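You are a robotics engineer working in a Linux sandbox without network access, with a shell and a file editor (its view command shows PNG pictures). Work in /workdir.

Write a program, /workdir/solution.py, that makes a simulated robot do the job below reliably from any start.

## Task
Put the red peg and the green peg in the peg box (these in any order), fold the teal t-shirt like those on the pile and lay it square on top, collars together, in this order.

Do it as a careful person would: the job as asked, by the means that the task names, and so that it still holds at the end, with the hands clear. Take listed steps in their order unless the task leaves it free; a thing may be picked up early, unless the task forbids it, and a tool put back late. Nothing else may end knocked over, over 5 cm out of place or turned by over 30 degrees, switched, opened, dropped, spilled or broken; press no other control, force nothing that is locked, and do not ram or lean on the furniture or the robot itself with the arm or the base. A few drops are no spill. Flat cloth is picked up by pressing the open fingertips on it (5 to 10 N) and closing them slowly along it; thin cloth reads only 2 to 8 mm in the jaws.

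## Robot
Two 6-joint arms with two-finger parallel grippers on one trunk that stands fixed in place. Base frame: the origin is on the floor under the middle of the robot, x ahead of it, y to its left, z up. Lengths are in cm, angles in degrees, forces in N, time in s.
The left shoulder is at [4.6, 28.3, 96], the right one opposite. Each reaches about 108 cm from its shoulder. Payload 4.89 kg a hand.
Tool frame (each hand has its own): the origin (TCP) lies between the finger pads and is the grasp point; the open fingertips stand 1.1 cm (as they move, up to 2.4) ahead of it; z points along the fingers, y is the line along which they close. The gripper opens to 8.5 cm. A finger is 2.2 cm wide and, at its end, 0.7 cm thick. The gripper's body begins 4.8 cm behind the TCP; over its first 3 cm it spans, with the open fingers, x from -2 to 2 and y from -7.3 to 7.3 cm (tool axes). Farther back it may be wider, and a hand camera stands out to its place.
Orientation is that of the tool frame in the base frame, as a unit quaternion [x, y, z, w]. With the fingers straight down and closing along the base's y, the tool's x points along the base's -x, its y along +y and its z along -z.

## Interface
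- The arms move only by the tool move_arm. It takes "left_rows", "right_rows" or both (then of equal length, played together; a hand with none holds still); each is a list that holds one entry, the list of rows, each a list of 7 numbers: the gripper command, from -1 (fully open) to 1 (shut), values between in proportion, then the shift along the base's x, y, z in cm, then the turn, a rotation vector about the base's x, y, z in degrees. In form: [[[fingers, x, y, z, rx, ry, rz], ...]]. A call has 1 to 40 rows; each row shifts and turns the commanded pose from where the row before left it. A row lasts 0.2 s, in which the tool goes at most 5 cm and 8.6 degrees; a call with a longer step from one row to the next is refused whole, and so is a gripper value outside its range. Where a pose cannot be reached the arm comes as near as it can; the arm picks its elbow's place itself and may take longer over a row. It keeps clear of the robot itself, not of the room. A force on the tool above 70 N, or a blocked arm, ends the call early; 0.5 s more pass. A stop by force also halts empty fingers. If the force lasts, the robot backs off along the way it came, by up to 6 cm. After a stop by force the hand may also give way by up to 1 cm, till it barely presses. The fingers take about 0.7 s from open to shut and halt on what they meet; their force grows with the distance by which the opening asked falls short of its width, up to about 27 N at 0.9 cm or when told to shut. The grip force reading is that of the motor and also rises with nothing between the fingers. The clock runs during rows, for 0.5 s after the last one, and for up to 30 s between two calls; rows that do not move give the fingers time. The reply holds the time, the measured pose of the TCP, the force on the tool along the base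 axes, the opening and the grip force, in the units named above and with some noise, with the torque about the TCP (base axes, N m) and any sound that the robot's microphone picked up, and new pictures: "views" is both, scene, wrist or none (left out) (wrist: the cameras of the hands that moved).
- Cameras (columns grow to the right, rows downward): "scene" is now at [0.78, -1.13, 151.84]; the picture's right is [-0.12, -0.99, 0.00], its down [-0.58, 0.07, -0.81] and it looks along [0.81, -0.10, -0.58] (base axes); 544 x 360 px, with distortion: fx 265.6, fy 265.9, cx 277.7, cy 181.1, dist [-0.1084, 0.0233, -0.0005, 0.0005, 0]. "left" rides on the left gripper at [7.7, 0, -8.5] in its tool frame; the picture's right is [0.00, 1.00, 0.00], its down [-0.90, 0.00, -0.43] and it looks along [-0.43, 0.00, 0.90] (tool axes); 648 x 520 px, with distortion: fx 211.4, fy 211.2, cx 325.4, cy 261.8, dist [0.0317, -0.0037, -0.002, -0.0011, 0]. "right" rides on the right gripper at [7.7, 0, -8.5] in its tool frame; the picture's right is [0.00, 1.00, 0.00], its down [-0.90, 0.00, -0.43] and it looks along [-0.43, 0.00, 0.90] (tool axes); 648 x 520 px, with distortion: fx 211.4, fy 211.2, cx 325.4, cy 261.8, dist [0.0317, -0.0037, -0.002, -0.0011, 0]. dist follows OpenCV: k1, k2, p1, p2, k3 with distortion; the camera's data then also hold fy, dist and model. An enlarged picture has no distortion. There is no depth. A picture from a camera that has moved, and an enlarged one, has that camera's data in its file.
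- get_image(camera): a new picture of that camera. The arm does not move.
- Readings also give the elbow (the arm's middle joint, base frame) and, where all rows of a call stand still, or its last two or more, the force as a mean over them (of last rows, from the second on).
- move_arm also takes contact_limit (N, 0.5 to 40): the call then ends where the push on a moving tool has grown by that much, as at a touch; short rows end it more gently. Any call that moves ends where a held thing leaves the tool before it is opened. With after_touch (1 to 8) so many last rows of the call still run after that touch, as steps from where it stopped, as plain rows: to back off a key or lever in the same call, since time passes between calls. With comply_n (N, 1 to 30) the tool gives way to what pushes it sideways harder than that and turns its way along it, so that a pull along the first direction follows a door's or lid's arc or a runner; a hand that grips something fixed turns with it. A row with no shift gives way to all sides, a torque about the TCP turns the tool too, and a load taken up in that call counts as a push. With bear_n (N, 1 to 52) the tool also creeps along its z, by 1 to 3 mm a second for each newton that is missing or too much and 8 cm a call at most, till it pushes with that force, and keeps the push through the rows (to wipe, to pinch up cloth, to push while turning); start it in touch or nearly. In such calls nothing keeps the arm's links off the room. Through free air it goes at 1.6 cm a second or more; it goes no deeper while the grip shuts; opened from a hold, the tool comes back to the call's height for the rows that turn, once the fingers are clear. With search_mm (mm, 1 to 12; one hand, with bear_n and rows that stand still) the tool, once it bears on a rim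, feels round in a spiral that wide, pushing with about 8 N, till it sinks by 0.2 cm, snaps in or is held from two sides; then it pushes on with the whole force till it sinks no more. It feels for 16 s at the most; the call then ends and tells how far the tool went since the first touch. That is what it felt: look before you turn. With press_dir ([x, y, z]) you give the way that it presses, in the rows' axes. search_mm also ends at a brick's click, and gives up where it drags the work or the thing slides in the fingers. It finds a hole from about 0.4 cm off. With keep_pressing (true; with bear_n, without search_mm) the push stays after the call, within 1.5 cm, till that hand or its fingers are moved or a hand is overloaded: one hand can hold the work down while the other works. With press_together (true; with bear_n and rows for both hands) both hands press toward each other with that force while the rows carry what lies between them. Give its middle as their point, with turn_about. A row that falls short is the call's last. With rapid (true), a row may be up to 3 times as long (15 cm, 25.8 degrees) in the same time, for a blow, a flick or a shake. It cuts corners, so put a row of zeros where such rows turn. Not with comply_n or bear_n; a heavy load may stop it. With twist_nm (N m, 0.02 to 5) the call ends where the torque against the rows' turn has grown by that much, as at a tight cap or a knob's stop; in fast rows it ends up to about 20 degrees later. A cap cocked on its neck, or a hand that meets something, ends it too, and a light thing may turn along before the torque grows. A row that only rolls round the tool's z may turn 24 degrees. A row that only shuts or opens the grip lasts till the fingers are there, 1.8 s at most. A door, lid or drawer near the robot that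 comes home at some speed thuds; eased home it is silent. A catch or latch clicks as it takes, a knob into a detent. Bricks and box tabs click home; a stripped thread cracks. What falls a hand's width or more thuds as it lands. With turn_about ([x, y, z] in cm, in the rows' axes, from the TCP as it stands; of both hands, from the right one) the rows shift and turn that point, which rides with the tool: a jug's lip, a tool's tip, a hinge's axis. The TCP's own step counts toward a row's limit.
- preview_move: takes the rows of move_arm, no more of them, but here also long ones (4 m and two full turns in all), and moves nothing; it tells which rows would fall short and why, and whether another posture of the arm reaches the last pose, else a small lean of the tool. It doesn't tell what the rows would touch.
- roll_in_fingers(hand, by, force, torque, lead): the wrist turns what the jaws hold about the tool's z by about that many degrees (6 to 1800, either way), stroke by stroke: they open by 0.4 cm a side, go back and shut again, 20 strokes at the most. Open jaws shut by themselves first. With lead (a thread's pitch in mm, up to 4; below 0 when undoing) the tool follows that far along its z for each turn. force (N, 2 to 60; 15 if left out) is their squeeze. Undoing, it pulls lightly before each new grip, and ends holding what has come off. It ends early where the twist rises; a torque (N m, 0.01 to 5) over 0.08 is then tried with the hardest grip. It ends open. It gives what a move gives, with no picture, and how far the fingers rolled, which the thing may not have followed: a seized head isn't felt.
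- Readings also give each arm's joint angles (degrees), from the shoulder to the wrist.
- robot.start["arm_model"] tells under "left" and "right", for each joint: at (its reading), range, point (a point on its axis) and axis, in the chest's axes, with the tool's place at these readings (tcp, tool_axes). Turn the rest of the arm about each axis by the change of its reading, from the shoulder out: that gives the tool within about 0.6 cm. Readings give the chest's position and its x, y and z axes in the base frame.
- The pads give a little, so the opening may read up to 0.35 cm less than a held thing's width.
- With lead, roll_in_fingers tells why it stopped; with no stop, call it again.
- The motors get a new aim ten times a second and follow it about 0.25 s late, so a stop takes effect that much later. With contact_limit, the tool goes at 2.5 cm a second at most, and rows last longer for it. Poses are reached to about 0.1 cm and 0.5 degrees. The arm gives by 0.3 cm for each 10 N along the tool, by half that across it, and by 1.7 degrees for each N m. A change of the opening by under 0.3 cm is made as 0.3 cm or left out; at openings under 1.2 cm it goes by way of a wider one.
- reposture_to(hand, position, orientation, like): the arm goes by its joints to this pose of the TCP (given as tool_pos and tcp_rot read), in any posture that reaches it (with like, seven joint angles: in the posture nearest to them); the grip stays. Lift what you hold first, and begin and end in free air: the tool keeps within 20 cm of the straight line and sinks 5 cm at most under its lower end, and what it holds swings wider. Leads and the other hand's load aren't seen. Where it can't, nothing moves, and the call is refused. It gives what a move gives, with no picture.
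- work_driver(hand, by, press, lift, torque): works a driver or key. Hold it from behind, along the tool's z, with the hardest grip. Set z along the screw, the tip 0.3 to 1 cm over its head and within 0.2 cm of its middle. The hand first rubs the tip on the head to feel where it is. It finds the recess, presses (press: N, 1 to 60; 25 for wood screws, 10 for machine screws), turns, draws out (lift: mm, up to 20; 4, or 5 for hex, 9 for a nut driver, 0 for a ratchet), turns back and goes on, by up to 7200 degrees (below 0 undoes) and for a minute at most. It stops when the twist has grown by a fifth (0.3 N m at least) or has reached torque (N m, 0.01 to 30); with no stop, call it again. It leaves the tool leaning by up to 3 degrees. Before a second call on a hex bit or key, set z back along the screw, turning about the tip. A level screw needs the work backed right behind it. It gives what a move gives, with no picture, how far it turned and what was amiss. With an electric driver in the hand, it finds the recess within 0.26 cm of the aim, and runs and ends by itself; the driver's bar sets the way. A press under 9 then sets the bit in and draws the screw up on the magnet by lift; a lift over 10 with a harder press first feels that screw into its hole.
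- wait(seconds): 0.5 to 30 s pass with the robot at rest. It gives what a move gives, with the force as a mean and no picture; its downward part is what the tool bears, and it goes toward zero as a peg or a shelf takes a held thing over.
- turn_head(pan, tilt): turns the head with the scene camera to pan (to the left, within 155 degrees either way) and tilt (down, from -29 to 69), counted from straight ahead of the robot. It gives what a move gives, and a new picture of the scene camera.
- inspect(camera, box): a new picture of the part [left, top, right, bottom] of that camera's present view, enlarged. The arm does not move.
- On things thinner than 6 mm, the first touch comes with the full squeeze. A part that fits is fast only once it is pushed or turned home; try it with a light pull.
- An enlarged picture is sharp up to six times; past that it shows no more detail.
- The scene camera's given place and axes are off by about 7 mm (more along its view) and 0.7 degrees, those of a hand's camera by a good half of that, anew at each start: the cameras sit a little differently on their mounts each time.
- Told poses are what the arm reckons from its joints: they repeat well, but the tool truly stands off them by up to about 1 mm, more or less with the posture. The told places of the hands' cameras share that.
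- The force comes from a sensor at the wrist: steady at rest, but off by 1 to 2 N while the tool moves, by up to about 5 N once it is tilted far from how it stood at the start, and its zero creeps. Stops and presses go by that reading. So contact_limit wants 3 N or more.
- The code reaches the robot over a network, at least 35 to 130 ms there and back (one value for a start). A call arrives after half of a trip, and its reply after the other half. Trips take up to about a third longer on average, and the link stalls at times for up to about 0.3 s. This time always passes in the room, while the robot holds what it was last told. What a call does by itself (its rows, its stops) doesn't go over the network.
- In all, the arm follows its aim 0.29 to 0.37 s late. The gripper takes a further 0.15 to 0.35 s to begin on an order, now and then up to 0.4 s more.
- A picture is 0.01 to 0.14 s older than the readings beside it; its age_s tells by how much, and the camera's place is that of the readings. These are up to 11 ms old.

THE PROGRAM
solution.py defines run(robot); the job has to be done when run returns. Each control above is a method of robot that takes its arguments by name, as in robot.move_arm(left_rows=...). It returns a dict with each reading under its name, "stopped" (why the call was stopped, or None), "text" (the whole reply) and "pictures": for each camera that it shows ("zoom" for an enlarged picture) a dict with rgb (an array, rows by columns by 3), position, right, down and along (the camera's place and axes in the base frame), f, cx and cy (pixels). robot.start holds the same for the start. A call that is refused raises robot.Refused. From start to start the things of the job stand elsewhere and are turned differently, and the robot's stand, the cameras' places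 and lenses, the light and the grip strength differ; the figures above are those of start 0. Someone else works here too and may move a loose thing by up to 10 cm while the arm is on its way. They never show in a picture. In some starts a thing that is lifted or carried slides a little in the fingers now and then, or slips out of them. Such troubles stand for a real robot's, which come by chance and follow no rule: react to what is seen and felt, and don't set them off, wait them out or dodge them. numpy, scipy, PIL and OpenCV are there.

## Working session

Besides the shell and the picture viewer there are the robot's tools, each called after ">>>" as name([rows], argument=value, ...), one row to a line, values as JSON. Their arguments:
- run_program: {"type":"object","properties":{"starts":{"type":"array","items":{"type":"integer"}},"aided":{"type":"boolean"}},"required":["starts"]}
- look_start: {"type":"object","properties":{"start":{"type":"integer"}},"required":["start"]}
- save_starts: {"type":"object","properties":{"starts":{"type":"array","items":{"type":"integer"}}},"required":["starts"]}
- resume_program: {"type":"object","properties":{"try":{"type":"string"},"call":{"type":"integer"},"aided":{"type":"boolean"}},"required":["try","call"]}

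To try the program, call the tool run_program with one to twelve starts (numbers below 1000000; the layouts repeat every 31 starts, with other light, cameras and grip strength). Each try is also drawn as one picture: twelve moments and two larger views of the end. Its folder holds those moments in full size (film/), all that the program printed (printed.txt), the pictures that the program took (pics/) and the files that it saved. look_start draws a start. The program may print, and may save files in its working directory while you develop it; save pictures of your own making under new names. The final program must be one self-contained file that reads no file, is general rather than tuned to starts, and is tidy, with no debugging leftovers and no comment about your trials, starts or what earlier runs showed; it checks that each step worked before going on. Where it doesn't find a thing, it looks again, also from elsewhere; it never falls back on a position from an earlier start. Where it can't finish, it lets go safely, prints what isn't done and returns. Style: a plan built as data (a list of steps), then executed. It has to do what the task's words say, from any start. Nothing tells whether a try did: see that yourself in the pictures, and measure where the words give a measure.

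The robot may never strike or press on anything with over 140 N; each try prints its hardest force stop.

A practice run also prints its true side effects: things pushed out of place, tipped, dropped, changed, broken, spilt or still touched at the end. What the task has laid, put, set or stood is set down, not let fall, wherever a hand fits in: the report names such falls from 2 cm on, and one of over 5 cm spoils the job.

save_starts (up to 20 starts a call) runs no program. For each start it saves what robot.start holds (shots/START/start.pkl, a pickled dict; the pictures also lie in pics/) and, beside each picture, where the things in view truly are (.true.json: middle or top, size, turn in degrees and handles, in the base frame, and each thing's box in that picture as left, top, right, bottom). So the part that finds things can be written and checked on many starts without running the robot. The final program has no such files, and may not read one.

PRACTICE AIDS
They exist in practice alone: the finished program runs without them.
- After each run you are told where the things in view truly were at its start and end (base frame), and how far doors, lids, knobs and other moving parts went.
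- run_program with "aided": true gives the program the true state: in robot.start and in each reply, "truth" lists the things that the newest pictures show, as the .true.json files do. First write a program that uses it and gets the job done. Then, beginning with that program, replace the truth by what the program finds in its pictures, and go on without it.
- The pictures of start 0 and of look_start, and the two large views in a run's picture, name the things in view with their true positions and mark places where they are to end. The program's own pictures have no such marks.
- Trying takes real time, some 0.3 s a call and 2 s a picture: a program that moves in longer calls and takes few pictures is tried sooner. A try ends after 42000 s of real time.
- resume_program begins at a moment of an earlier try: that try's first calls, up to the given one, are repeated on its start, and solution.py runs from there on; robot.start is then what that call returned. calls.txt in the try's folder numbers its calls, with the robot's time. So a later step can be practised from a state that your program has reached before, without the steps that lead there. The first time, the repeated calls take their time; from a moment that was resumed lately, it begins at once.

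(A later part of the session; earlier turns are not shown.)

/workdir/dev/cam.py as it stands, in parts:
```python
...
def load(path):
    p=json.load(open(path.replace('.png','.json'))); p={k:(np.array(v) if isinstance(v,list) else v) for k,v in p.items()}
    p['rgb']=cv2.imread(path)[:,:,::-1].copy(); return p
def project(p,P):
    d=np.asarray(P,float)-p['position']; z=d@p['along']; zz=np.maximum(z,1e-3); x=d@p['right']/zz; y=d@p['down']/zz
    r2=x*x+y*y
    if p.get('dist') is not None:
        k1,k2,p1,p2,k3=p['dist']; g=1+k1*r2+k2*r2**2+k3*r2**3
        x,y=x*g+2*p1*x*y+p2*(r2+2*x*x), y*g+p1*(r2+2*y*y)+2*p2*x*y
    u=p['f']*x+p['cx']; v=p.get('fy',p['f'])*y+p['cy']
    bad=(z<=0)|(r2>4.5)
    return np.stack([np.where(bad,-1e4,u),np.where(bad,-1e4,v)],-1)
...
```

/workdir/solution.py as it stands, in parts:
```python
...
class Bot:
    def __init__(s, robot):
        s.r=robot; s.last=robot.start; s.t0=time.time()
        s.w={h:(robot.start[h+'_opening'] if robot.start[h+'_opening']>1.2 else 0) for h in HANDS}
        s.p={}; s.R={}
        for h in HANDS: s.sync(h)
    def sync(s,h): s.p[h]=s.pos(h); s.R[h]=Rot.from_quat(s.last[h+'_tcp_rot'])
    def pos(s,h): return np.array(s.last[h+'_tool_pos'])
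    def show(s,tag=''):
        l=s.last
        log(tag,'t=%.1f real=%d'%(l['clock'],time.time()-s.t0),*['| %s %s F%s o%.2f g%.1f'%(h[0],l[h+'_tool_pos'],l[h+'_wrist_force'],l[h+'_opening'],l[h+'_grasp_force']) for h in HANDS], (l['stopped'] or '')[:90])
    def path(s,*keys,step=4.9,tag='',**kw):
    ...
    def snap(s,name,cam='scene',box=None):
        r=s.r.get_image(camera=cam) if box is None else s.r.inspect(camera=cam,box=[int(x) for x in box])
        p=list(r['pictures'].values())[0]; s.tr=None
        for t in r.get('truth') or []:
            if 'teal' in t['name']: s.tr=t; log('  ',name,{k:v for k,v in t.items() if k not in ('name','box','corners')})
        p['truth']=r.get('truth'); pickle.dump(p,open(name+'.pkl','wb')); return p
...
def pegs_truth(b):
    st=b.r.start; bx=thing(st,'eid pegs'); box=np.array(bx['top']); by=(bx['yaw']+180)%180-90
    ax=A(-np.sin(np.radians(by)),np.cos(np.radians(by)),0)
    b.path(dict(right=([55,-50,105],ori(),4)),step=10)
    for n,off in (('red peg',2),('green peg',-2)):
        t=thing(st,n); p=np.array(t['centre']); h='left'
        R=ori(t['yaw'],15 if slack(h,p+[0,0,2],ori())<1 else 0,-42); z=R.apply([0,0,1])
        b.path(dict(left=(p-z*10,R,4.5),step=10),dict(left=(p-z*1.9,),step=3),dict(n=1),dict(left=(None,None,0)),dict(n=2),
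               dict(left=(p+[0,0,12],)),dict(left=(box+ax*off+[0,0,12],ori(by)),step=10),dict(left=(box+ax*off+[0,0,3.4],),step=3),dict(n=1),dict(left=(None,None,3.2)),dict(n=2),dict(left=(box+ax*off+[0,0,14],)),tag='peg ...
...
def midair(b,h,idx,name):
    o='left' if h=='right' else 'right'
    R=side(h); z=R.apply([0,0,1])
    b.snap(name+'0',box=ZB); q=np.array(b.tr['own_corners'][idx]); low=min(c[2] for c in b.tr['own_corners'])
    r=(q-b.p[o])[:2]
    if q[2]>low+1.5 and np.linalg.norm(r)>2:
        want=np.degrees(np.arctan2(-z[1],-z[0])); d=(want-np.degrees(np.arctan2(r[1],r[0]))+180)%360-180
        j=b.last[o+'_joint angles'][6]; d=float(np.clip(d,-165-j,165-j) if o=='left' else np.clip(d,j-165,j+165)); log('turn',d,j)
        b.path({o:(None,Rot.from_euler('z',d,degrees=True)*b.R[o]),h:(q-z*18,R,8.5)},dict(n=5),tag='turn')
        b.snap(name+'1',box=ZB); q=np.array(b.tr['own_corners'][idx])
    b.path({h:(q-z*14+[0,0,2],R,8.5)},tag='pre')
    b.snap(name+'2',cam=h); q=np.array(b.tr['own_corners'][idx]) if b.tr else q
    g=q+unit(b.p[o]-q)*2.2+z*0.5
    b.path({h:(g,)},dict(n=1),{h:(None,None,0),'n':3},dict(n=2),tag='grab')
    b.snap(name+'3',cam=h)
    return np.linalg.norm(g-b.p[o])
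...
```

View /workdir/tmp/a.png

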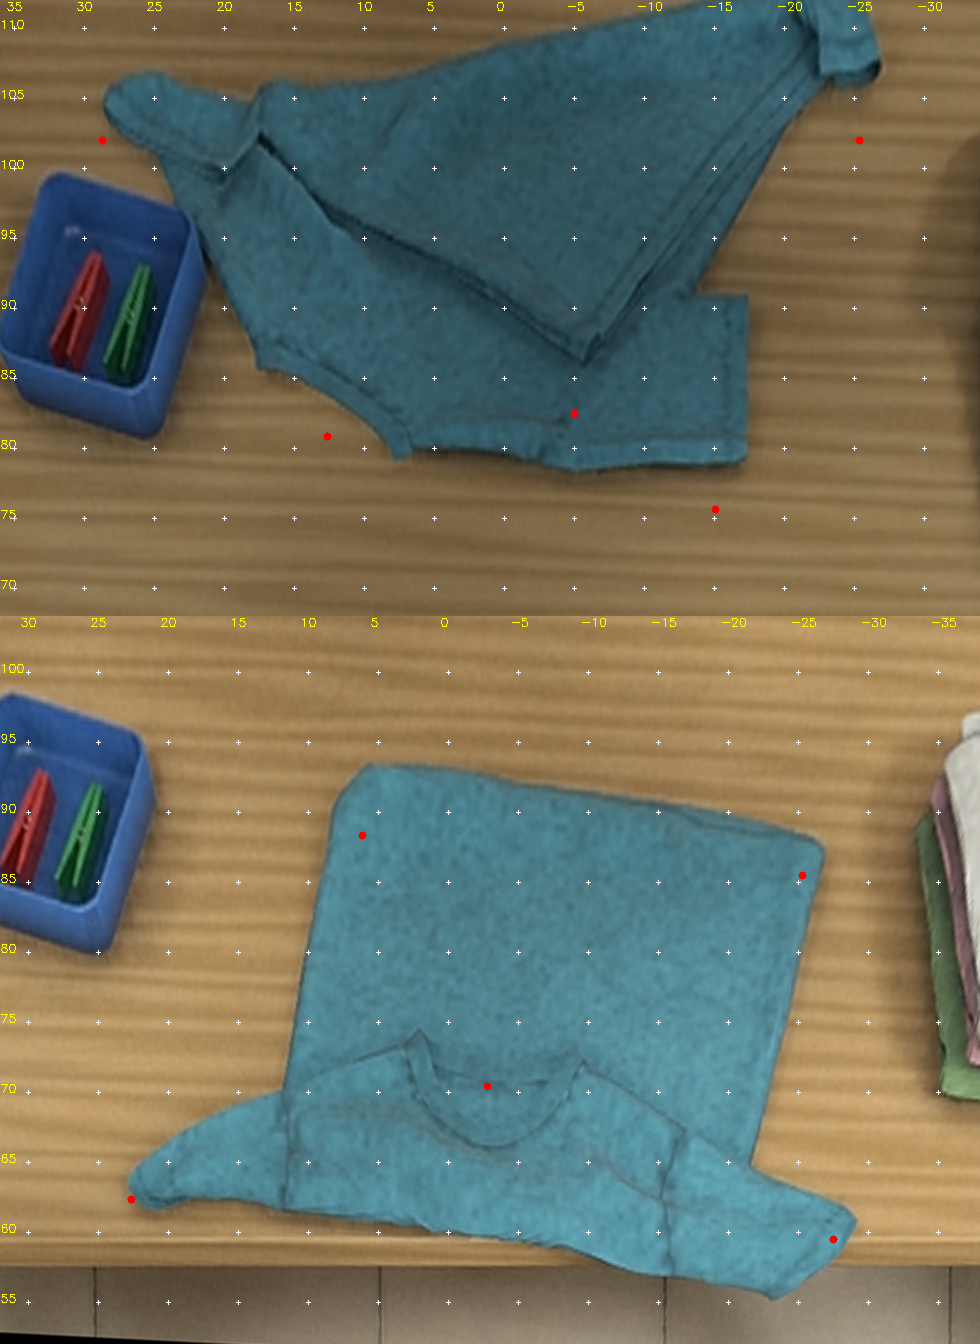

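```bash
cd /workdir/dev; cat > lib.py <<'E'
import os, time, pickle
import numpy as np, cv2
from scipy.spatial.transform import Rotation as Rot
from scipy import ndimage, optimize
DOWN = Rot.from_quat([0,1,0,0]); HANDS=('left','right'); SIDE={'left':1,'right':-1}; OTHER={'left':'right','right':'left'}
A=lambda *a: np.array(a,float)
UP=A(0,0,1)
def unit(v): v=np.asarray(v,float); return v/max(np.linalg.norm(v),1e-9)
def head(a): return A(np.cos(np.radians(a)),np.sin(np.radians(a)),0)
def ang(v): return float(np.degrees(np.arctan2(v[1],v[0])))
def wrap(a): return (a+180)%360-180
def ori(yaw=0, tilt=0, az=0): return Rot.from_rotvec(head(az-90)*np.radians(tilt))*Rot.from_euler('z',yaw,degrees=True)*DOWN
def gcmd(w): return float(np.clip(1-2*w/8.5,-1,1))
def tip(w): return 2.4-1.3*(w/8.5)**2.2
def joints(h,p,R):
    M=R.as_matrix(); z=M[:,2]; c=np.asarray(p)-24.2*z-A(6,42*SIDE[h],96); d=max(np.hypot(c[0],c[1]),13.5)
    phi=ang(c)+SIDE[h]*np.degrees(np.arcsin(13.4/d)); e=head(phi); a=-unit(np.cross(head(phi+90),z)); w=c-10*a
    L=np.hypot(w@e,w[2]); q3=np.arccos(np.clip((L*L-42.5**2-39.2**2)/(2*42.5*39.2),-1,1))
    q2=np.arctan2(w@e,w[2])-np.arctan2(39.2*np.sin(q3),42.5+39.2*np.cos(q3))
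    q4=q2+q3+np.radians(wrap(np.degrees(np.arctan2(a[2],a@e))))
    q6=SIDE[h]*np.arctan2(-z@np.cross(a,-M[:,0]),a@-M[:,0])
    return L,np.degrees([q2,q3,q4,q6])
def slack(h,p,R):
    L,(q2,q3,q4,q6)=joints(h,p,R)
    return min(81.5-L,(112-q2)/3,(150-q3)/3,(273-q4)/3,(175-abs(q6))/3)
def tcp(F,R,w): return np.asarray(F,float)-tip(w)*R.apply(UP)
def radial(h,F): return ang(np.asarray(F)-A(6,42*SIDE[h],0))
def lean(h,F,yaw,az=None,least=0,most=60,need=1.5):
    az=radial(h,F) if az is None else az; best=None
    for t in np.arange(least,most+1,2.):
        R=ori(yaw,t,az); m=slack(h,tcp(F,R,0),R)
        if m>=need: return R
        if best is None or m>best[0]: best=m,R
    return best[1]
LOG=open('log.txt','w') if __name__!='lib' else None
def log(*a): print(*a,file=LOG,flush=True)
def rnd(x): return np.round(np.asarray(x,float),1).tolist()
class Bot:
    def __init__(s, robot):
        s.r=robot; s.last=robot.start; s.t0=time.time(); s.calls=0
        s.w={h:(robot.start[h+'_opening'] if robot.start[h+'_opening']>1.2 else 0) for h in HANDS}
        s.p={}; s.R={}
        for h in HANDS: s.sync(h)
    def sync(s,h): s.p[h]=s.pos(h); s.R[h]=Rot.from_quat(s.last[h+'_tcp_rot'])
    def pos(s,h): return np.array(s.last[h+'_tool_pos'])
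    def F(s,h): return s.p[h]+tip(s.w[h])*s.R[h].apply(UP)
    def show(s,tag='',hs=HANDS):
        l=s.last
        log(s.calls,tag,'t=%.1f real=%d'%(l['clock'],time.time()-s.t0),*['| %s %s F%s o%.2f g%.0f'%(h[0],rnd(l[h+'_tool_pos']),rnd(l[h+'_wrist_force']),l[h+'_opening'],l[h+'_grasp_force']) for h in hs], (l['stopped'] or '')[:120])
    def path(s,*keys,step=4.9,tag='',**kw):
        hs=[h for h in HANDS if any(h in k for k in keys)]; rows={h:[] for h in hs}; fast=False; worst=9
        for k in keys:
            n=k.get('n',1); st=k.get('step',step); d={}; fast|=st>5
            for h in hs:
                F,R,w=(tuple(k.get(h,()))+(None,)*3)[:3]
                F=s.F(h) if F is None else F; R=s.R[h] if R is None else R; w=s.w[h] if w is None else w; p=tcp(F,R,w)
                d[h]=(s.p[h],s.R[h],p-s.p[h],(R*s.R[h].inv()).as_rotvec(degrees=True),s.w[h],w); s.p[h],s.R[h],s.w[h]=p,R,w
                n=max(n,int(np.ceil(np.linalg.norm(d[h][2])/st)),int(np.ceil(np.linalg.norm(d[h][3])/(8.5*max(1,st/5)))))
            for h in hs:
                p0,R0,dp,dr,w0,w1=d[h]
                rows[h]+=[[gcmd(w0+(w1-w0)*(i+1)/n),*map(float,dp/n),*map(float,dr/n)] for i in range(n)]
                for i in range(1,n+1):
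                    R=Rot.from_rotvec(dr*i/n,degrees=True)*R0; m=slack(h,p0+dp*i/n,R)
                    if m<min(worst,0.3): log('   TIGHT',tag,h,rnd(p0+dp*i/n),round(m,1),rnd(joints(h,p0+dp*i/n,R)[1])); worst=m
        if fast: kw['rapid']=True
        n=len(rows[hs[0]])
        for i in range(0,n,40):
            s.calls+=1; s.last=s.r.move_arm(**{h+'_rows':[v[i:i+40]] for h,v in rows.items()},**kw)
            if s.last['stopped']: break
        s.show(tag+' n=%d'%n,hs); short=[l[:200] for l in s.last['text'].split('\n') if 'short' in l]
        off={h:np.linalg.norm(s.pos(h)-s.p[h]) for h in hs}
        if short or max(off.values())>1.5: log('   OFF',off,short)
        if s.last['stopped'] or short or max(off.values())>2.5:
            for h in hs: s.sync(h)
        return s.last
    def snap(s,name,cam='scene',box=None):
        s.calls+=1; r=s.r.get_image(camera=cam) if box is None else s.r.inspect(camera=cam,box=[int(x) for x in box])
        p=list(r['pictures'].values())[0]
        for t in r.get('truth') or []:
            if 'teal' in t['name']: s.tr=t; log('  ',name,t['own_corners'],t['neck'],t['top_z'])
        p['truth']=r.get('truth'); p['state']={k:v for k,v in s.last.items() if k.startswith(HANDS)}; pickle.dump(p,open(name+'.pkl','wb')); return p
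def project(p,P):
    d=np.asarray(P,float)-p['position']; z=d@p['along']; zz=np.maximum(z,1e-3); x=d@p['right']/zz; y=d@p['down']/zz; r2=x*x+y*y
    if p.get('dist') is not None:
        k1,k2,p1,p2,k3=p['dist']; g=1+k1*r2+k2*r2**2+k3*r2**3
        x,y=x*g+2*p1*x*y+p2*(r2+2*x*x), y*g+p1*(r2+2*y*y)+2*p2*x*y
    bad=(z<=0)|(r2>4.5)
    return np.stack([np.where(bad,-1e4,p['f']*x+p['cx']),np.where(bad,-1e4,p.get('fy',p['f'])*y+p['cy'])],-1)
def top(p,c,half=45,s=4,z=74.3):
    g=(np.arange(2*half*s)+.5)/s-half; X,Y=np.meshgrid(c[0]+g,c[1]+g,indexing='ij')
    uv=project(p,np.stack([X,Y,X*0+z],-1)).astype(np.float32)
    return cv2.remap(p['rgb'],uv[...,0],uv[...,1],cv2.INTER_LINEAR)
def teal(im):
    r,g,b=np.moveaxis(cv2.GaussianBlur(im,(3,3),0).astype(float),-1,0)
    return (r<0.85*g)&(b>0.85*g)&(b<1.45*g)&(g>20)
def edge_t(s): return np.interp(np.abs(s),[0,3,6,26.2],[2,1.5,0,11])
def fit_collar(p,c,half=45,s=4):
    m=teal(top(p,c,half,s)); lab,n=ndimage.label(ndimage.binary_opening(m,iterations=2)); m=ndimage.binary_fill_holes(lab==1+np.argmax(np.bincount(lab.ravel())[1:]))
    D=(ndimage.distance_transform_edt(m)-ndimage.distance_transform_edt(~m)-0.5*(2*m-1))/s
    S=np.linspace(-16,16,33); T=edge_t(S); o=np.asarray(c[:2])-half
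    def cost(x,y,a):
        ca,sa=np.cos(a)[...,None],np.sin(a)[...,None]; tot=0
        for dt,want in ((0,0),(1.5,1.35),(-1.5,-1.35)):
            X=x[...,None]+(T+dt)*ca-S*sa; Y=y[...,None]+(T+dt)*sa+S*ca
            tot=tot+np.minimum(np.abs(ndimage.map_coordinates(D,[(X-o[0])*s-.5,(Y-o[1])*s-.5],order=1,mode='nearest')-want),1.5).mean(-1)
        return tot/3
    C=max(cv2.findContours(m.astype(np.uint8),cv2.RETR_EXTERNAL,cv2.CHAIN_APPROX_NONE)[0],key=len)[::3,0,::-1]/s+o
    a=np.radians(np.arange(0,360,4.))[None]+0*C[:,:1]; x=C[:,:1]+6*np.sin(a); y=C[:,1:]-6*np.cos(a); k=np.argsort(cost(x,y,a).ravel())[:8]
    r=min((optimize.minimize(lambda q:cost(q[:1],q[1:2],q[2:]/15)[0],q,method='Nelder-Mead',options=dict(xatol=.05,fatol=.005,initial_simplex=q+np.vstack([np.zeros(3),np.eye(3)*.6]))) for q in (A(x.flat[i],y.flat[i],15*a.flat[i]) for i in k)),key=lambda r:r.fun)
    return A(r.x[0],r.x[1],74),float(np.degrees(r.x[2]/15)),r.fun
def thing(rep,n): return [t for t in rep['truth'] if t['name']==n][0]
def pegs_truth(b):
    st=b.r.start; bx=thing(st,'eid pegs'); box=np.array(bx['top']); by=(bx['yaw']+180)%180-90; ax=head(by+90)
    b.path(dict(right=(A(55,-50,105),ori(),0)),dict(n=4),step=10,tag='empty')
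    for n,off in (('red peg',2),('green peg',-2)):
        t=thing(st,n); p=np.array(t['centre']); R=lean('left',p,t['yaw']); z=R.apply(UP); q=p-UP*0.3
        b.path(dict(left=(q-z*8,R,4.5),step=10),dict(left=(q,),step=3),dict(n=1),dict(left=(None,None,0)),dict(n=2),
               dict(left=(p+UP*10,)),dict(left=(box+ax*off+UP*10,ori(by))),dict(left=(box+ax*off+UP*0.9,),step=3),dict(n=1),dict(left=(None,None,3.2)),dict(n=2),dict(left=(box+ax*off+UP*12,)),tag='peg')
def variant(robot,table):
    f=robot.start['pictures']['scene']['f']
    return int(np.argmin([abs(f-x) for x in table]))
E
cat > e5.py <<'E'
FS=[248.3, 311.0, 292.2, 276.9, 288.0, 249.4]
CFG=[dict(F=1,s=10.6,order='hc',bite=1),dict(F=1,s=13.5,order='ch',bite=0),dict(F=1,s=16.5,order='hc',bite=1),dict(F=1,s=20,order='ch',bite=0),
     dict(F=0,s=13.5,order='hc',bite=1,half='collar'),dict(F=0,s=17,order='ch',bite=0,half='hem1')]
X0,YC=57,-5.5
def P(u,v,h): return A(X0+u,YC+v,74+h)
def at(p,h): return A(p[0],p[1],74+h)
def pinch(b,spots,w=3.5,h=0.05,tag='pinch'):
    hi={k:(at(p,7),R,w) for k,(p,R) in spots.items()}
    lo={k:(at(p,h+1.1*abs(R.as_matrix()[2,0])),R,w) for k,(p,R) in spots.items()}
    b.path(dict({k:(at(b.F(k),max(b.F(k)[2]-74,7)),) for k in spots}),dict(hi,step=10),{k:(v[0]+UP*1.3,) for k,v in lo.items()},tag='above')
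    b.path(dict(lo,n=2),dict(n=1),dict({k:(None,None,0) for k in spots},n=4),dict(n=1),tag=tag)
def yawfor(h,F,d):
    y=ang(d)-90; r=radial(h,F)-10*SIDE[h]
    return r+(y-r+90)%180-90
def flatR(h,F,d):
    y=yawfor(h,F,d); return lean(h,F,y,az=y,most=34)
def park(h): return (P(-4,42*SIDE[h],36),ori(-45*SIDE[h]),4)
def look(b,name,u=8,h='right'):
    b.path({k:(at(b.F(k),max(b.F(k)[2]-74,16)),) for k in HANDS},dict({k:park(k) for k in HANDS},step=12),tag='park')
    b.snap(name+'s',box=[170,90,380,260])
    b.path({h:(P(u,0,36),ori(0,12,0),8.5),'step':12},dict(n=1),tag='look'); p=b.snap(name,cam=h)
    b.path({h:park(h),'step':12}); return p
def both(u,h,L,t=None,v=0,out=0):
    d={}
    for k in HANDS:
        F=P(u,v+SIDE[k]*L/2,h); R=lean(k,F,-90*SIDE[k],az=0) if t is None else ori(-90*SIDE[k],t,0)
        d[k]=(F,Rot.from_euler('x',-out*SIDE[k],degrees=True)*R)
    return d
OPEN=dict(left=(None,None,4),right=(None,None,4))
def fling(b,L,hang,xmax,uend):
    xs=[-12,-10,-24,-39,-27,-14,-2,-4,-1,0,0,0]; zs=[44,43,42,42,51,45,42,48,34,20,14,5]; k=hang/41
    keys=[dict(both(xmax-X0+x*min(k+.1,1),max(z*k,5),L,25),step=14.9) for x,z in zip(xs,zs)]
    b.path(dict(keys[0],step=6),dict(n=4),tag='ready'); b.snap('ready%d'%hang,box=[100,0,450,280])
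    b.path(*keys[1:],tag='fling'); b.snap('flung%d'%hang,box=[150,60,400,260])
    b.path(both(uend+4,4,L,10),both(uend,1,L,10),dict(OPEN,n=2),dict(n=2),both(uend-3,8,L,10),tag='back')
def run(robot):
    b=Bot(robot); V=variant(robot,FS); C=CFG[V]; print('variant',V); log(C)
    S2=np.array(thing(robot.start,'teal t-shirt')['own_corners'][3])
    pile=max([t for t in robot.start['truth'] if t['name']=='folded t-shirt'],key=lambda t:t['centre'][2])
    robot.turn_head(pan=-3,tilt=42); b.calls+=1
    pegs_truth(b); look(b,'heap',u=10,h='left')
    H='right' if C['F'] else 'left'; G=OTHER[H]
    p=S2+A(0,-1,0); pinch(b,{H:(p,flatR(H,p,A(0,1,0)))})
    top_=P(14,-2*SIDE[G],67); az=-40*SIDE[G]; Rg=ori(az,70,az); z=Rg.apply(UP)
    pre=at(top_,16)-z*20
    b.path({H:(at(b.F(H),20)+A(-3,-4,0),),G:(pre-z*6+UP*10,ori(az,40,az),8.5),'step':7},{H:(top_,lean(H,top_,-60*SIDE[H],need=3)),G:(pre+head(az+90*SIDE[G])*-8,Rg),'step':7},dict(n=5),tag='lift')
    b.snap('h0',box=[110,20,440,300]); b.snap('h1',cam=G)
    b.path({G:(pre+z*6,)},tag='pre'); b.snap('h2',cam=G); b.snap('h3',box=[110,20,440,300])
    oc=np.array(b.tr['own_corners']); q=oc[np.argmin(oc[:2,2])]; g=q+UP*2.4
    b.path({G:(g-z*7,)},{G:(g+z*1.8,)},dict(n=1),{G:(g+z*2.8,None,0),'n':3},dict(n=1),tag='grab')
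    L=51
    if C['F']:
        b.path(both(8,42,L-12,0),both(0,36,L,0),dict(n=2),tag='spread'); b.snap('diag',box=[100,20,450,300])
        e=both(30,2.5,L-5,v=1); e['left']=(e['left'][0]+UP*4,e['left'][1])
        b.path(both(-6,30,L,0),both(-4,16,L,0),both(6,8,L,0,v=2),both(24,6,L,v=3),e,dict(OPEN,n=2),dict(n=2),{k:(v[0]+A(2,0,10),) for k,v in e.items()},tag='lay')
    else:
        b.path(both(8,42,L-12,0),both(8,38,L,0),dict(n=2),tag='spread')
        fling(b,L,30,92,4)
    pic=look(b,'dlaid'); o,a,c=fit_collar(pic,P(20,0,0)); nk=np.array(b.tr['neck']); err=(o+head(a)*2-nk)[:2]; log('fit',rnd(o),round(a),round(c,2),rnd(err))
    if np.linalg.norm(err)>3:
        d=np.array(b.tr['own_corners'][2])-nk; a=ang(d)+71*(-1 if C['F'] else 1)*(1 if C['F'] else -1); o=nk-2*head(a); log('truthfit',a)
    et=head(a); es=head(a+90); s=C['s']; w=3.2
    pts=sorted([o+k*s*es+(edge_t(s)+0.8)*et for k in (1,-1)],key=lambda p:-p[1]); sp={}
    for k,p in zip(HANDS,pts):
        y=(a+90)%180-90-90*SIDE[k]; sp[k]=(p,ori(y,10 if s<12 else 0,y))
    pinch(b,sp,w=w,tag='shoulders'); th=edge_t(s)+2.4; L=2*s+0.5; out=8 if s<12 else 0
    mid=(b.F('left')+b.F('right'))/2
    b.path({k:(at(b.F(k),10),) for k in HANDS},both(12,32,L,0,out=out),both(8,45,L,0,out=out),dict(n=4),tag='hang'); b.snap('hang',box=[130,20,420,280])
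    if C['F']:
        ue=45-th; e=both(ue,1,L,out=out)
        b.path(both(-6,42,L,0,out=out),both(-4,22,L,0,out=out),both(8,8,L,0,out=out),both(ue-6,4,L,out=out),e,dict(n=1),tag='lay'); b.snap('held',box=[150,60,400,260])
        b.path(dict(OPEN,n=2),dict(n=2),{k:(v[0]+A(1.5,0,0),) for k,v in e.items()},{k:(v[0]+A(1.5,0,8),) for k,v in e.items()},tag='free')
    else: fling(b,L,int(44.5-th),97,1+th)
    look(b,'flat'); oc=np.array(b.tr['own_corners']); nk=np.array(b.tr['neck']); hem=oc[:2].mean(0); et=unit(at(hem,0)-at(nk,0)); es=np.cross(UP,et)
    o=at(hem,0)-43.5*et; log('len',np.linalg.norm((hem-nk)[:2]))
    S=lambda s,t,h=0:o+s*es+t*et+UP*h
    def fold(h,p,mirror,w=3.2,name=''):
        d=unit(at(p,0)-at(mirror,0)); r=np.linalg.norm((p-mirror)[:2])/2; c=at((p+mirror)/2,0); q=p+d*w/2
        pinch(b,{h:(q,flatR(h,q,d))},w=w,tag=name); ks=[]
        for f,hh in ((0.9,0.55),(0.1,0.85),(-0.6,0.55)): F=c+d*r*f+UP*(r*hh+1); ks.append({h:(F,flatR(h,F,d)),'step':4})
        F=c-d*r+UP*1.2; R=flatR(h,F,d); F=F+UP*1.1*abs(R.as_matrix()[2,0])
        b.path(*ks,{h:(F,R),'step':3},{h:(F-d*0.5,None,3.5),'n':2},dict(n=2),{h:(F-d*2,)},{h:(F-d*2+UP*9,)},tag='over')
    for part in C['order']:
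        for h in HANDS:
            k=SIDE[h]*np.sign(es[1])
            if part=='h':
                t=41 if C['F'] else 36; fold(h,S(k*14.6,t),S(k*5.8,t),name='hem')
            else:
                tipp=max(oc[2:],key=lambda q:k*(q-o)@es); ss,tt=k*(tipp-o)@es,(tipp-o)@et; log('sleeve',h,round(ss,1),round(tt,1))
                if ss>21: s_=ss-2.8-2.5; fold(h,S(k*s_,tt+5),S(k*(21.2-s_),tt+5),name='cuff')
                else: fold(h,S(k*14.4,15),S(k*6.6,15),w=3.6,name='side')
            b.path({h:(P(4,36*SIDE[h],20),ori(-20*SIDE[h])),'step':12})
        look(b,'side_'+part)
    oc=np.array(b.tr['own_corners']); nk=np.array(b.tr['neck']); uf=-4.5 if C['bite'] else 3; w=3.6
    if C['F'] or C['half']=='collar':
        t0=(oc[:2].mean(0)-o)@et if C['F'] else 1.3; sg=-1 if C['F'] else 1; d=et*sg; a=ang(d); sp={}
        for k in HANDS: y=a-90*SIDE[k]; sp[k]=(S(8*SIDE[k]*np.sign(es[1]),t0)+d*1.0,ori(y,14,y))
        pinch(b,sp,w=w,tag='half'); rho=(20.5 if C['F'] else 21.7)-2.8; L=16.3
        K=lambda u,h:both(u,h,L,0,out=14)
        b.path({k:(at(b.F(k),2),) for k in HANDS},dict(K(uf-rho,3),step=4),K(uf-.7*rho,.6*rho+2),K(uf,.82*rho+2),tag='carry'); b.snap('mid',box=[150,60,400,280])
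        b.path(dict(K(uf+.65*rho,.5*rho+2),step=4),dict(K(uf+rho-0.5,2.2),step=3),dict(OPEN,n=2),dict(n=2),K(uf+rho+2,2.2),K(uf+rho+2,10),tag='down')
        edge=P(uf,0,0); d=A(1,0,0); flip=C['F']
    else:
        t0=(oc[:2].mean(0)-o)@et; p=S(0,t0-1.2); h='right'; pinch(b,{h:(p,lean(h,p,-60,az=30))},w=w,tag='half1'); rho=17.7; c=S(0,23); R=ori(-90+ang(et))
        b.path({h:(c+et*rho*.75+UP*(.5*rho+2),),'step':4},{h:(c+UP*(.82*rho+2),R)},tag='carry'); b.snap('mid',box=[150,60,400,280])
        b.path({h:(c-et*rho*.65+UP*(.5*rho+2),),'step':4},{h:(c-et*(rho-.5)+UP*2.2,),'step':3},{h:(None,None,4),'n':2},dict(n=2),{h:(c-et*(rho+2)+UP*2.2,)},{h:(c-et*(rho+2)+UP*10,)},tag='down')
        edge=c; d=-et; flip=0
    pic=look(b,'packet',u=2); h='right'
    m=teal(top(pic,edge,30,4,75)); g=(np.argwhere(m)+.5)/4-30; n=np.cross(UP,d); al=g@d[:2]; la=g@n[:2]; k=(al>-6)&(al<26)&(np.abs(la)<20)
    if k.sum()>500:
        near=k&(al<10); l0,l1=np.percentile(la[near],[1,99]); a0=np.percentile(al[k&(np.abs(la-(l0+l1)/2)<4)],0.5); log('edge',rnd([a0,l0,l1,np.percentile(al[k],99.7)]))
        edge=edge+d*a0+n*(l0+l1)/2
    a=ang(d); y=a+90 if d[0]>0 else wrap(a-90)
    y=(y+180)%360-180; y=y if y>0 else y+180
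    if C['bite']:
        R=ori(y,65,a); F=at(edge+d*3.1,0.4); F[0]=min(F[0],X0-1.2)
        b.path({h:(F-d*9+UP*12,R,6),'step':10},{h:(F-d*8,)},tag='prebite'); b.snap('prebite',cam=h)
        b.path({h:(F,),'step':3},dict(n=1),{h:(None,None,0),'n':3},dict(n=1),tag='bite'); hold=(F-edge)@d
    else:
        R=ori(y,15,a); F=at(edge+d*1.9,0.7)
        b.path({h:(F+UP*8,R,5.4),'step':10},{h:(F+UP*1.5,)},tag='above'); b.path({h:(F,),'n':2},dict(n=1),{h:(None,None,0),'n':5},dict(n=1),tag='toppinch'); hold=3.5
    hang=23-hold; F=b.F(h); c=head(pile['yaw']+90); pa=ang(c); Q=at(pile['centre'],6.2)+c*11.7
    b.path({h:(F+UP*6+d*1,)},{h:(F+d*12+UP*(hang+9),ori(y,20,a))},dict(n=2),tag='up'); b.snap('carry',box=[150,40,420,280])
    if flip: b.path({h:(None,ori(y-60)),'step':7},{h:(None,ori(y-120)),'step':7},{h:(None,ori(y-180)),'step':7},tag='flip'); y=pa-90
    else: y=pa+90
    T=lambda back,up,t:{h:(Q-c*back+UP*up,ori(y,t,pa))}
    b.path(T(-1.5,hang+4,35),dict(n=4),tag='pile'); b.snap('hover',box=[250,40,500,260])
    b.path(dict(T(-1.2,hang+0.5,35),n=2),dict(T(3,hang-2.5,38),step=2.5),dict(T(hang-4,5,55),step=3),dict(T(hang,1.8,65 if C['bite'] else 50),step=2),dict(n=1),tag='place'); b.snap('placed',box=[290,90,470,240])
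    b.path({h:(None,None,3.5),'n':2},dict(n=2),{h:(b.F(h)-c*7+UP*0.5,),'step':2.5},{h:(b.F(h)-c*9+UP*14,)},tag='leave')
    b.path({h:(Q-c*22+UP*28,ori(pa,10,pa),8.5),'step':10},dict(n=1)); b.snap('final',cam=h)
    b.path({h:(P(-10,-60,36),ori(20)),'step':10}); b.snap('finals',box=[300,110,450,230])
E
cat > mock0.py <<'E'
import pickle,sys,os,numpy as np,json
from scipy.spatial.transform import Rotation as Rot
class M:
    Refused=Exception
    def __init__(s,n):
        s.start=pickle.load(open(f'/workdir/shots/{n}/start.pkl','rb')); s.st=dict(s.start); s.st['text']=''
        th={}
        for c in ['scene','left','right']:
            for t in json.load(open(f'/workdir/shots/{n}/pics/000_{c}.true.json'))['things']: th[t['name']+str(t.get('centre',[0,0,0])[2] if 'folded' in t['name'] else '')]=t
        s.start['truth']=s.st['truth']=list(th.values()); s.F=n in (4,35,66,97)
    def move_arm(s,rapid=False,**kw):
        for h in ('left','right'):
            if h+'_rows' in kw:
                rows=kw[h+'_rows'][0]; assert 1<=len(rows)<=40
                for r in rows:
                    assert np.linalg.norm(r[1:4])<=(15 if rapid else 5) and np.linalg.norm(r[4:])<=(25.8 if rapid else 8.6),r
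                    s.st[h+'_tool_pos']=list(np.round(np.array(s.st[h+'_tool_pos'])+r[1:4],2).tolist()); s.st[h+'_tcp_rot']=(Rot.from_rotvec(r[4:],degrees=True)*Rot.from_quat(s.st[h+'_tcp_rot'])).as_quat()
        s.st['clock']+=len(rows)*.2+.6
        return dict(s.st)
    def __getattr__(s,n):
        def f(**kw):
            name=sys._getframe(1).f_locals.get('name','')
            r=dict(s.st); oc=np.array([[0,-2,-61],[4,2,-40],[-3,3,-57],[0,0,0]])+max(s.st['left_tool_pos'],s.st['right_tool_pos'],key=lambda p:p[2]); nk=[70,0,74]
            if name.startswith('dlaid'): oc=np.array([[68,0,74],[87,20,74],[61,10,74],[87,-29,74]]) if s.F else np.array([[80,0,74],[61,-30,74],[88,-23,74],[61,20,74]]); nk=[66,-17,74] if s.F else [83,4,74]
            if name.startswith(('flat','side','packet')):
                oc=np.array([[58.5,11.5,74],[58.5,-22.5,74],[91,20.7,74],[91,-31.7,74]]); nk=[100,-5.5,74]
                if not s.F: oc[:,0]=160-oc[:,0]; nk[0]=60
            r['truth']=[dict(name='teal t-shirt',own_corners=oc.tolist(),neck=nk,top_z=75)]
            r['pictures']={'x':pickle.load(open('/workdir/runs/008_start66/end.pkl','rb'))}; return r
        return f
os.chdir('/workdir/tmp')
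for n in sys.argv[1:]:
    g={'__name__':'sol'}; exec(open('/workdir/solution.py').read(),g); m=M(int(n)); g['run'](m); os.system('grep -E "TIGHT|OFF|fit|shoulders" log.txt'); print(m.st['clock'])
E
cat lib.py e5.py > ../solution.py; python3 mock0.py 4 35 66 97 128 159
```

```text
fit [83.2, 12.8, 74.0] 326 0.45 [18.9, 28.6]
truthfit 29.4914770123316
28 shoulders n=8 t=52.2 real=0 | l [61.6, -6.7, 76.8] F[0.0, 0.0, 0.0] o8.52 g0 | r [72.5, -26.0, 76.7] F[0.0, 0.0, 0.0] o8.52 g0 
   TIGHT park right [98.2, -16.6, 92.1] -0.4 [77.4, 0.0, 88.2, -83.1]
   TIGHT over left [85.8, -7.2, 86.5] -0.3 [80.4, 0.0, 85.9, 24.0]
variant 0
152.6
variant 1Traceback (most recent call last):
  File "/workdir/dev/mock0.py", line 33, in <module>
    g={'__name__':'sol'}; exec(open('/workdir/solution.py').read(),g); m=M(int(n)); g['run'](m); os.system('grep -E "TIGHT|OFF|fit|shoulders" log.txt'); print(m.st['clock'])
                                                                                    ~~~~~~~~^^^
  File "<string>", line 232, in run
    return _quantile_unchecked(
        a, q, axis, out, overwrite_input, method, keepdims, weights)
    return _ureduce(a,
                    func=_quantile_ureduce_func,
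    ...<5 lines>...
                    overwrite_input=overwrite_input,
                    method=method)
    r = func(a, **kwargs)
    result = _quantile(arr,
                       quantiles=q,
    ...<2 lines>...
                       out=out,
                       weights=wgt)
    slices_having_nans = np.isnan(arr[-1, ...])
                                  ~~~^^^^^^^^^
IndexError: index -1 is out of bounds for axis 0 with size 0
```

```bash
cd /workdir/dev; python3 - <<'E'
s=open('lib.py').read()
s=s.replace("""w=s.w[h] if w is None else w; p=tcp(F,R,w)
""","""w=s.w[h] if w is None else w; R=within(h,F,R); p=tcp(F,R,w)
""")
s=s.replace("LOG=open(","""def within(h,F,R):
    for t in range(0,46):
        Q=Rot.from_rotvec(head(radial(h,F)-90)*np.radians(t))*R
        if joints(h,tcp(F,Q,0),Q)[0]<80.5:
            return Q
    return R
LOG=open(""")
open('lib.py','w').write(s)
s=open('e5.py').read()
s=s.replace("if k.sum()>500:","if (k&(al<10)).sum()>1500:")
open('e5.py','w').write(s)
E
cat lib.py e5.py > ../solution.py; python3 mock0.py 4 35 66 97 128 159; cat ../tmp/log.txt | cut -c1-150 | head -80
```

```text
fit [83.2, 12.8, 74.0] 326 0.45 [18.9, 28.6]
truthfit 29.4914770123316
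28 shoulders n=8 t=52.2 real=0 | l [61.6, -6.7, 76.8] F[0.0, 0.0, 0.0] o8.52 g0 | r [72.5, -26.0, 76.7] F[0.0, 0.0, 0.0] o8.52 g0 
fit [83.2, 12.8, 74.0] 326 0.45 [18.9, 28.6]
truthfit 29.4914770123316
28 shoulders n=8 t=52.4 real=0 | l [61.9, -3.8, 76.6] F[0.0, 0.0, 0.0] o8.51 g0 | r [75.1, -27.4, 76.5] F[0.0, 0.0, 0.0] o8.51 g0 
fit [83.2, 12.8, 74.0] 326 0.45 [18.9, 28.6]
truthfit 29.4914770123316
28 shoulders n=8 t=52.0 real=0 | l [61.8, -0.3, 76.6] F[0.0, 0.0, 0.0] o8.53 g0 | r [78.0, -29.2, 76.5] F[0.0, 0.0, 0.0] o8.53 g0 
fit [83.2, 12.8, 74.0] 326 0.45 [18.9, 28.6]
truthfit 29.4914770123316
28 shoulders n=8 t=52.4 real=0 | l [61.6, 3.6, 76.6] F[0.0, 0.0, 0.0] o8.53 g0 | r [81.4, -31.3, 76.5] F[0.0, 0.0, 0.0] o8.53 g0 
fit [83.2, 12.8, 74.0] 326 0.45 [1.9, 7.6]
truthfit -150.5085229876684
31 shoulders n=8 t=54.4 real=0 | l [73.7, 14.4, 76.5] F[0.0, 0.0, 0.0] o8.53 g0 | r [87.2, -9.2, 76.5] F[0.0, 0.0, 0.0] o8.53 g0 
variant 0
152.6
variant 1
152.6
variant 2
152.39999999999998
variant 3
152.4
variant 4
153.80000000000004
variant 5
{'F': 0, 's': 17, 'order': 'ch', 'bite': 0, 'half': 'hem1'}Traceback (most recent call last):
  File "/workdir/dev/mock0.py", line 33, in <module>
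    g={'__name__':'sol'}; exec(open('/workdir/solution.py').read(),g); m=M(int(n)); g['run'](m); os.system('grep -E "TIGHT|OFF|fit|shoulders" log.txt'); print(m.st['clock'])
                                                                                    ~~~~~~~~^^^
  File "<string>", line 166, in run
ValueError: max() iterable argument is empty
```

```bash
cd /workdir/dev; python3 - <<'E'
s=open('e5.py').read()
s=s.replace("pile=max([t for t in robot.start['truth'] if t['name']=='folded t-shirt'],key=lambda t:t['centre'][2])","pile=dict(centre=[78.7,-43.7,79.2],yaw=-87)")
open('e5.py','w').write(s)
E
cat lib.py e5.py > ../solution.py; python3 mock0.py 159;  cat ../tmp/log.txt | cut -c1-120 | tail -42
```

```text
fit [83.2, 12.8, 74.0] 326 0.45 [1.9, 7.6]
truthfit -150.5085229876684
31 shoulders n=8 t=54.6 real=0 | l [70.4, 16.5, 76.5] F[0.0, 0.0, 0.0] o8.52 g0 | r [87.2, -13.2, 76.5] F[0.0, 0.0, 0.0] o8.52 g0 
variant 5
154.00000000000009
52 park n=3 t=92.4 real=0 | l [52.9, 36.5, 112.2] F[0.0, 0.0, 0.0] o8.52 g0 | r [53.0, -47.5, 112.2] F[0.0, 0.0, 0.0] o8
   side_cs [[101.5, 11.5, 74.0], [101.5, -22.5, 74.0], [69.0, 20.7, 74.0], [69.0, -31.7, 74.0]] [60, -5.5, 74] 75
54 look n=5 t=94.0 real=0 | r [64.7, -5.5, 111.1] F[0.0, 0.0, 0.0] o8.52 g0 
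   side_c [[101.5, 11.5, 74.0], [101.5, -22.5, 74.0], [69.0, 20.7, 74.0], [69.0, -31.7, 74.0]] [60, -5.5, 74] 75
56  n=4 t=95.4 real=0 | r [53.0, -47.5, 112.2] F[0.0, 0.0, 0.0] o8.52 g0 
57 above n=9 t=97.8 real=0 | l [93.6, 10.7, 77.7] F[0.0, 0.0, 0.0] o8.52 g0 
58 hem n=8 t=100.0 real=0 | l [93.6, 10.7, 76.6] F[0.0, 0.0, 0.0] o8.52 g0 
59 over n=11 t=102.8 real=0 | l [93.2, -1.7, 86.6] F[0.0, 0.0, 0.0] o8.52 g0 
60  n=4 t=104.2 real=0 | l [60.9, 30.5, 96.2] F[0.0, 0.0, 0.0] o8.52 g0 
61 above n=9 t=106.6 real=0 | r [94.0, -21.7, 77.6] F[0.0, 0.0, 0.0] o8.52 g0 
62 hem n=8 t=108.8 real=0 | r [94.0, -21.7, 76.4] F[0.0, 0.0, 0.0] o8.52 g0 
63 over n=11 t=111.6 real=0 | r [93.6, -9.3, 86.5] F[0.0, 0.0, 0.0] o8.52 g0 
64  n=4 t=113.0 real=0 | r [61.0, -41.5, 96.2] F[0.0, 0.0, 0.0] o8.52 g0 
65 park n=3 t=114.2 real=0 | l [52.9, 36.5, 112.2] F[0.0, 0.0, 0.0] o8.52 g0 | r [53.0, -47.5, 112.2] F[0.0, 0.0, 0.0] o
   side_hs [[101.5, 11.5, 74.0], [101.5, -22.5, 74.0], [69.0, 20.7, 74.0], [69.0, -31.7, 74.0]] [60, -5.5, 74] 75
67 look n=5 t=115.8 real=0 | r [64.7, -5.5, 111.1] F[0.0, 0.0, 0.0] o8.52 g0 
   side_h [[101.5, 11.5, 74.0], [101.5, -22.5, 74.0], [69.0, 20.7, 74.0], [69.0, -31.7, 74.0]] [60, -5.5, 74] 75
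69  n=4 t=117.2 real=0 | r [53.0, -47.5, 112.2] F[0.0, 0.0, 0.0] o8.52 g0 
70 above n=10 t=119.8 real=0 | r [99.4, -6.0, 77.3] F[0.0, 0.0, 0.0] o8.52 g0 
71 half1 n=8 t=122.0 real=0 | r [99.4, -6.0, 76.2] F[0.0, 0.0, 0.0] o8.52 g0 
72 carry n=9 t=124.4 real=0 | r [81.0, -5.5, 92.9] F[0.0, 0.0, 0.0] o8.52 g0 
   mid [[52.91, 34.5, 51.17], [56.91, 38.5, 72.17], [49.91, 39.5, 55.17], [52.91, 36.5, 112.17]] [70, 0, 74] 75
74 down n=15 t=128.0 real=0 | r [61.3, -5.5, 86.1] F[0.0, 0.0, 0.0] o8.52 g0 
75 park n=9 t=130.4 real=0 | l [52.9, 36.5, 112.2] F[0.0, 0.0, 0.0] o8.52 g0 | r [52.9, -47.5, 112.1] F[0.0, 0.0, 0.0] o
   packets [[101.5, 11.5, 74.0], [101.5, -22.5, 74.0], [69.0, 20.7, 74.0], [69.0, -31.7, 74.0]] [60, -5.5, 74] 75
77 look n=5 t=132.0 real=0 | r [58.7, -5.5, 111.0] F[0.0, 0.0, 0.0] o8.52 g0 
   packet [[101.5, 11.5, 74.0], [101.5, -22.5, 74.0], [69.0, 20.7, 74.0], [69.0, -31.7, 74.0]] [60, -5.5, 74] 75
79  n=4 t=133.4 real=0 | r [52.9, -47.5, 112.1] F[0.0, 0.0, 0.0] o8.52 g0 
edge [-5.9, -19.1, 11.4, 3.1]
80 above n=9 t=135.8 real=0 | r [85.1, -1.8, 78.0] F[0.0, 0.0, 0.0] o8.52 g0 
81 toppinch n=9 t=138.2 real=0 | r [85.1, -1.8, 77.0] F[0.0, 0.0, 0.0] o8.52 g0 
82 up n=10 t=140.8 real=0 | r [73.5, -1.7, 105.5] F[0.0, 0.0, 0.0] o8.52 g0 
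   carry [[52.91, 34.5, 51.17], [56.91, 38.5, 72.17], [49.91, 39.5, 55.17], [52.91, 36.5, 112.17]] [70, 0, 74] 75
84 pile n=14 t=144.2 real=0 | r [90.5, -43.0, 105.6] F[0.0, 0.0, 0.0] o8.52 g0 
   hover [[52.91, 34.5, 51.17], [56.91, 38.5, 72.17], [49.91, 39.5, 55.17], [52.91, 36.5, 112.17]] [70, 0, 74] 75
86 place n=16 t=148.0 real=0 | r [69.1, -44.2, 83.5] F[0.0, 0.0, 0.0] o8.52 g0 
   placed [[52.91, 34.5, 51.17], [56.91, 38.5, 72.17], [49.91, 39.5, 55.17], [52.91, 36.5, 112.17]] [70, 0, 74] 75
88 leave n=10 t=150.6 real=0 | r [60.2, -44.7, 97.4] F[0.0, 0.0, 0.0] o8.52 g0 
89  n=7 t=152.6 real=0 | r [68.2, -44.2, 109.2] F[0.0, 0.0, 0.0] o8.52 g0 
   final [[52.91, 34.5, 51.17], [56.91, 38.5, 72.17], [49.91, 39.5, 55.17], [52.91, 36.5, 112.17]] [70, 0, 74] 75
91  n=4 t=154.0 real=0 | r [47.0, -65.5, 111.0] F[0.0, 0.0, 0.0] o8.52 g0 
   finals [[52.91, 34.5, 51.17], [56.91, 38.5, 72.17], [49.91, 39.5, 55.17], [52.91, 36.5, 112.17]] [70, 0, 74] 75
```

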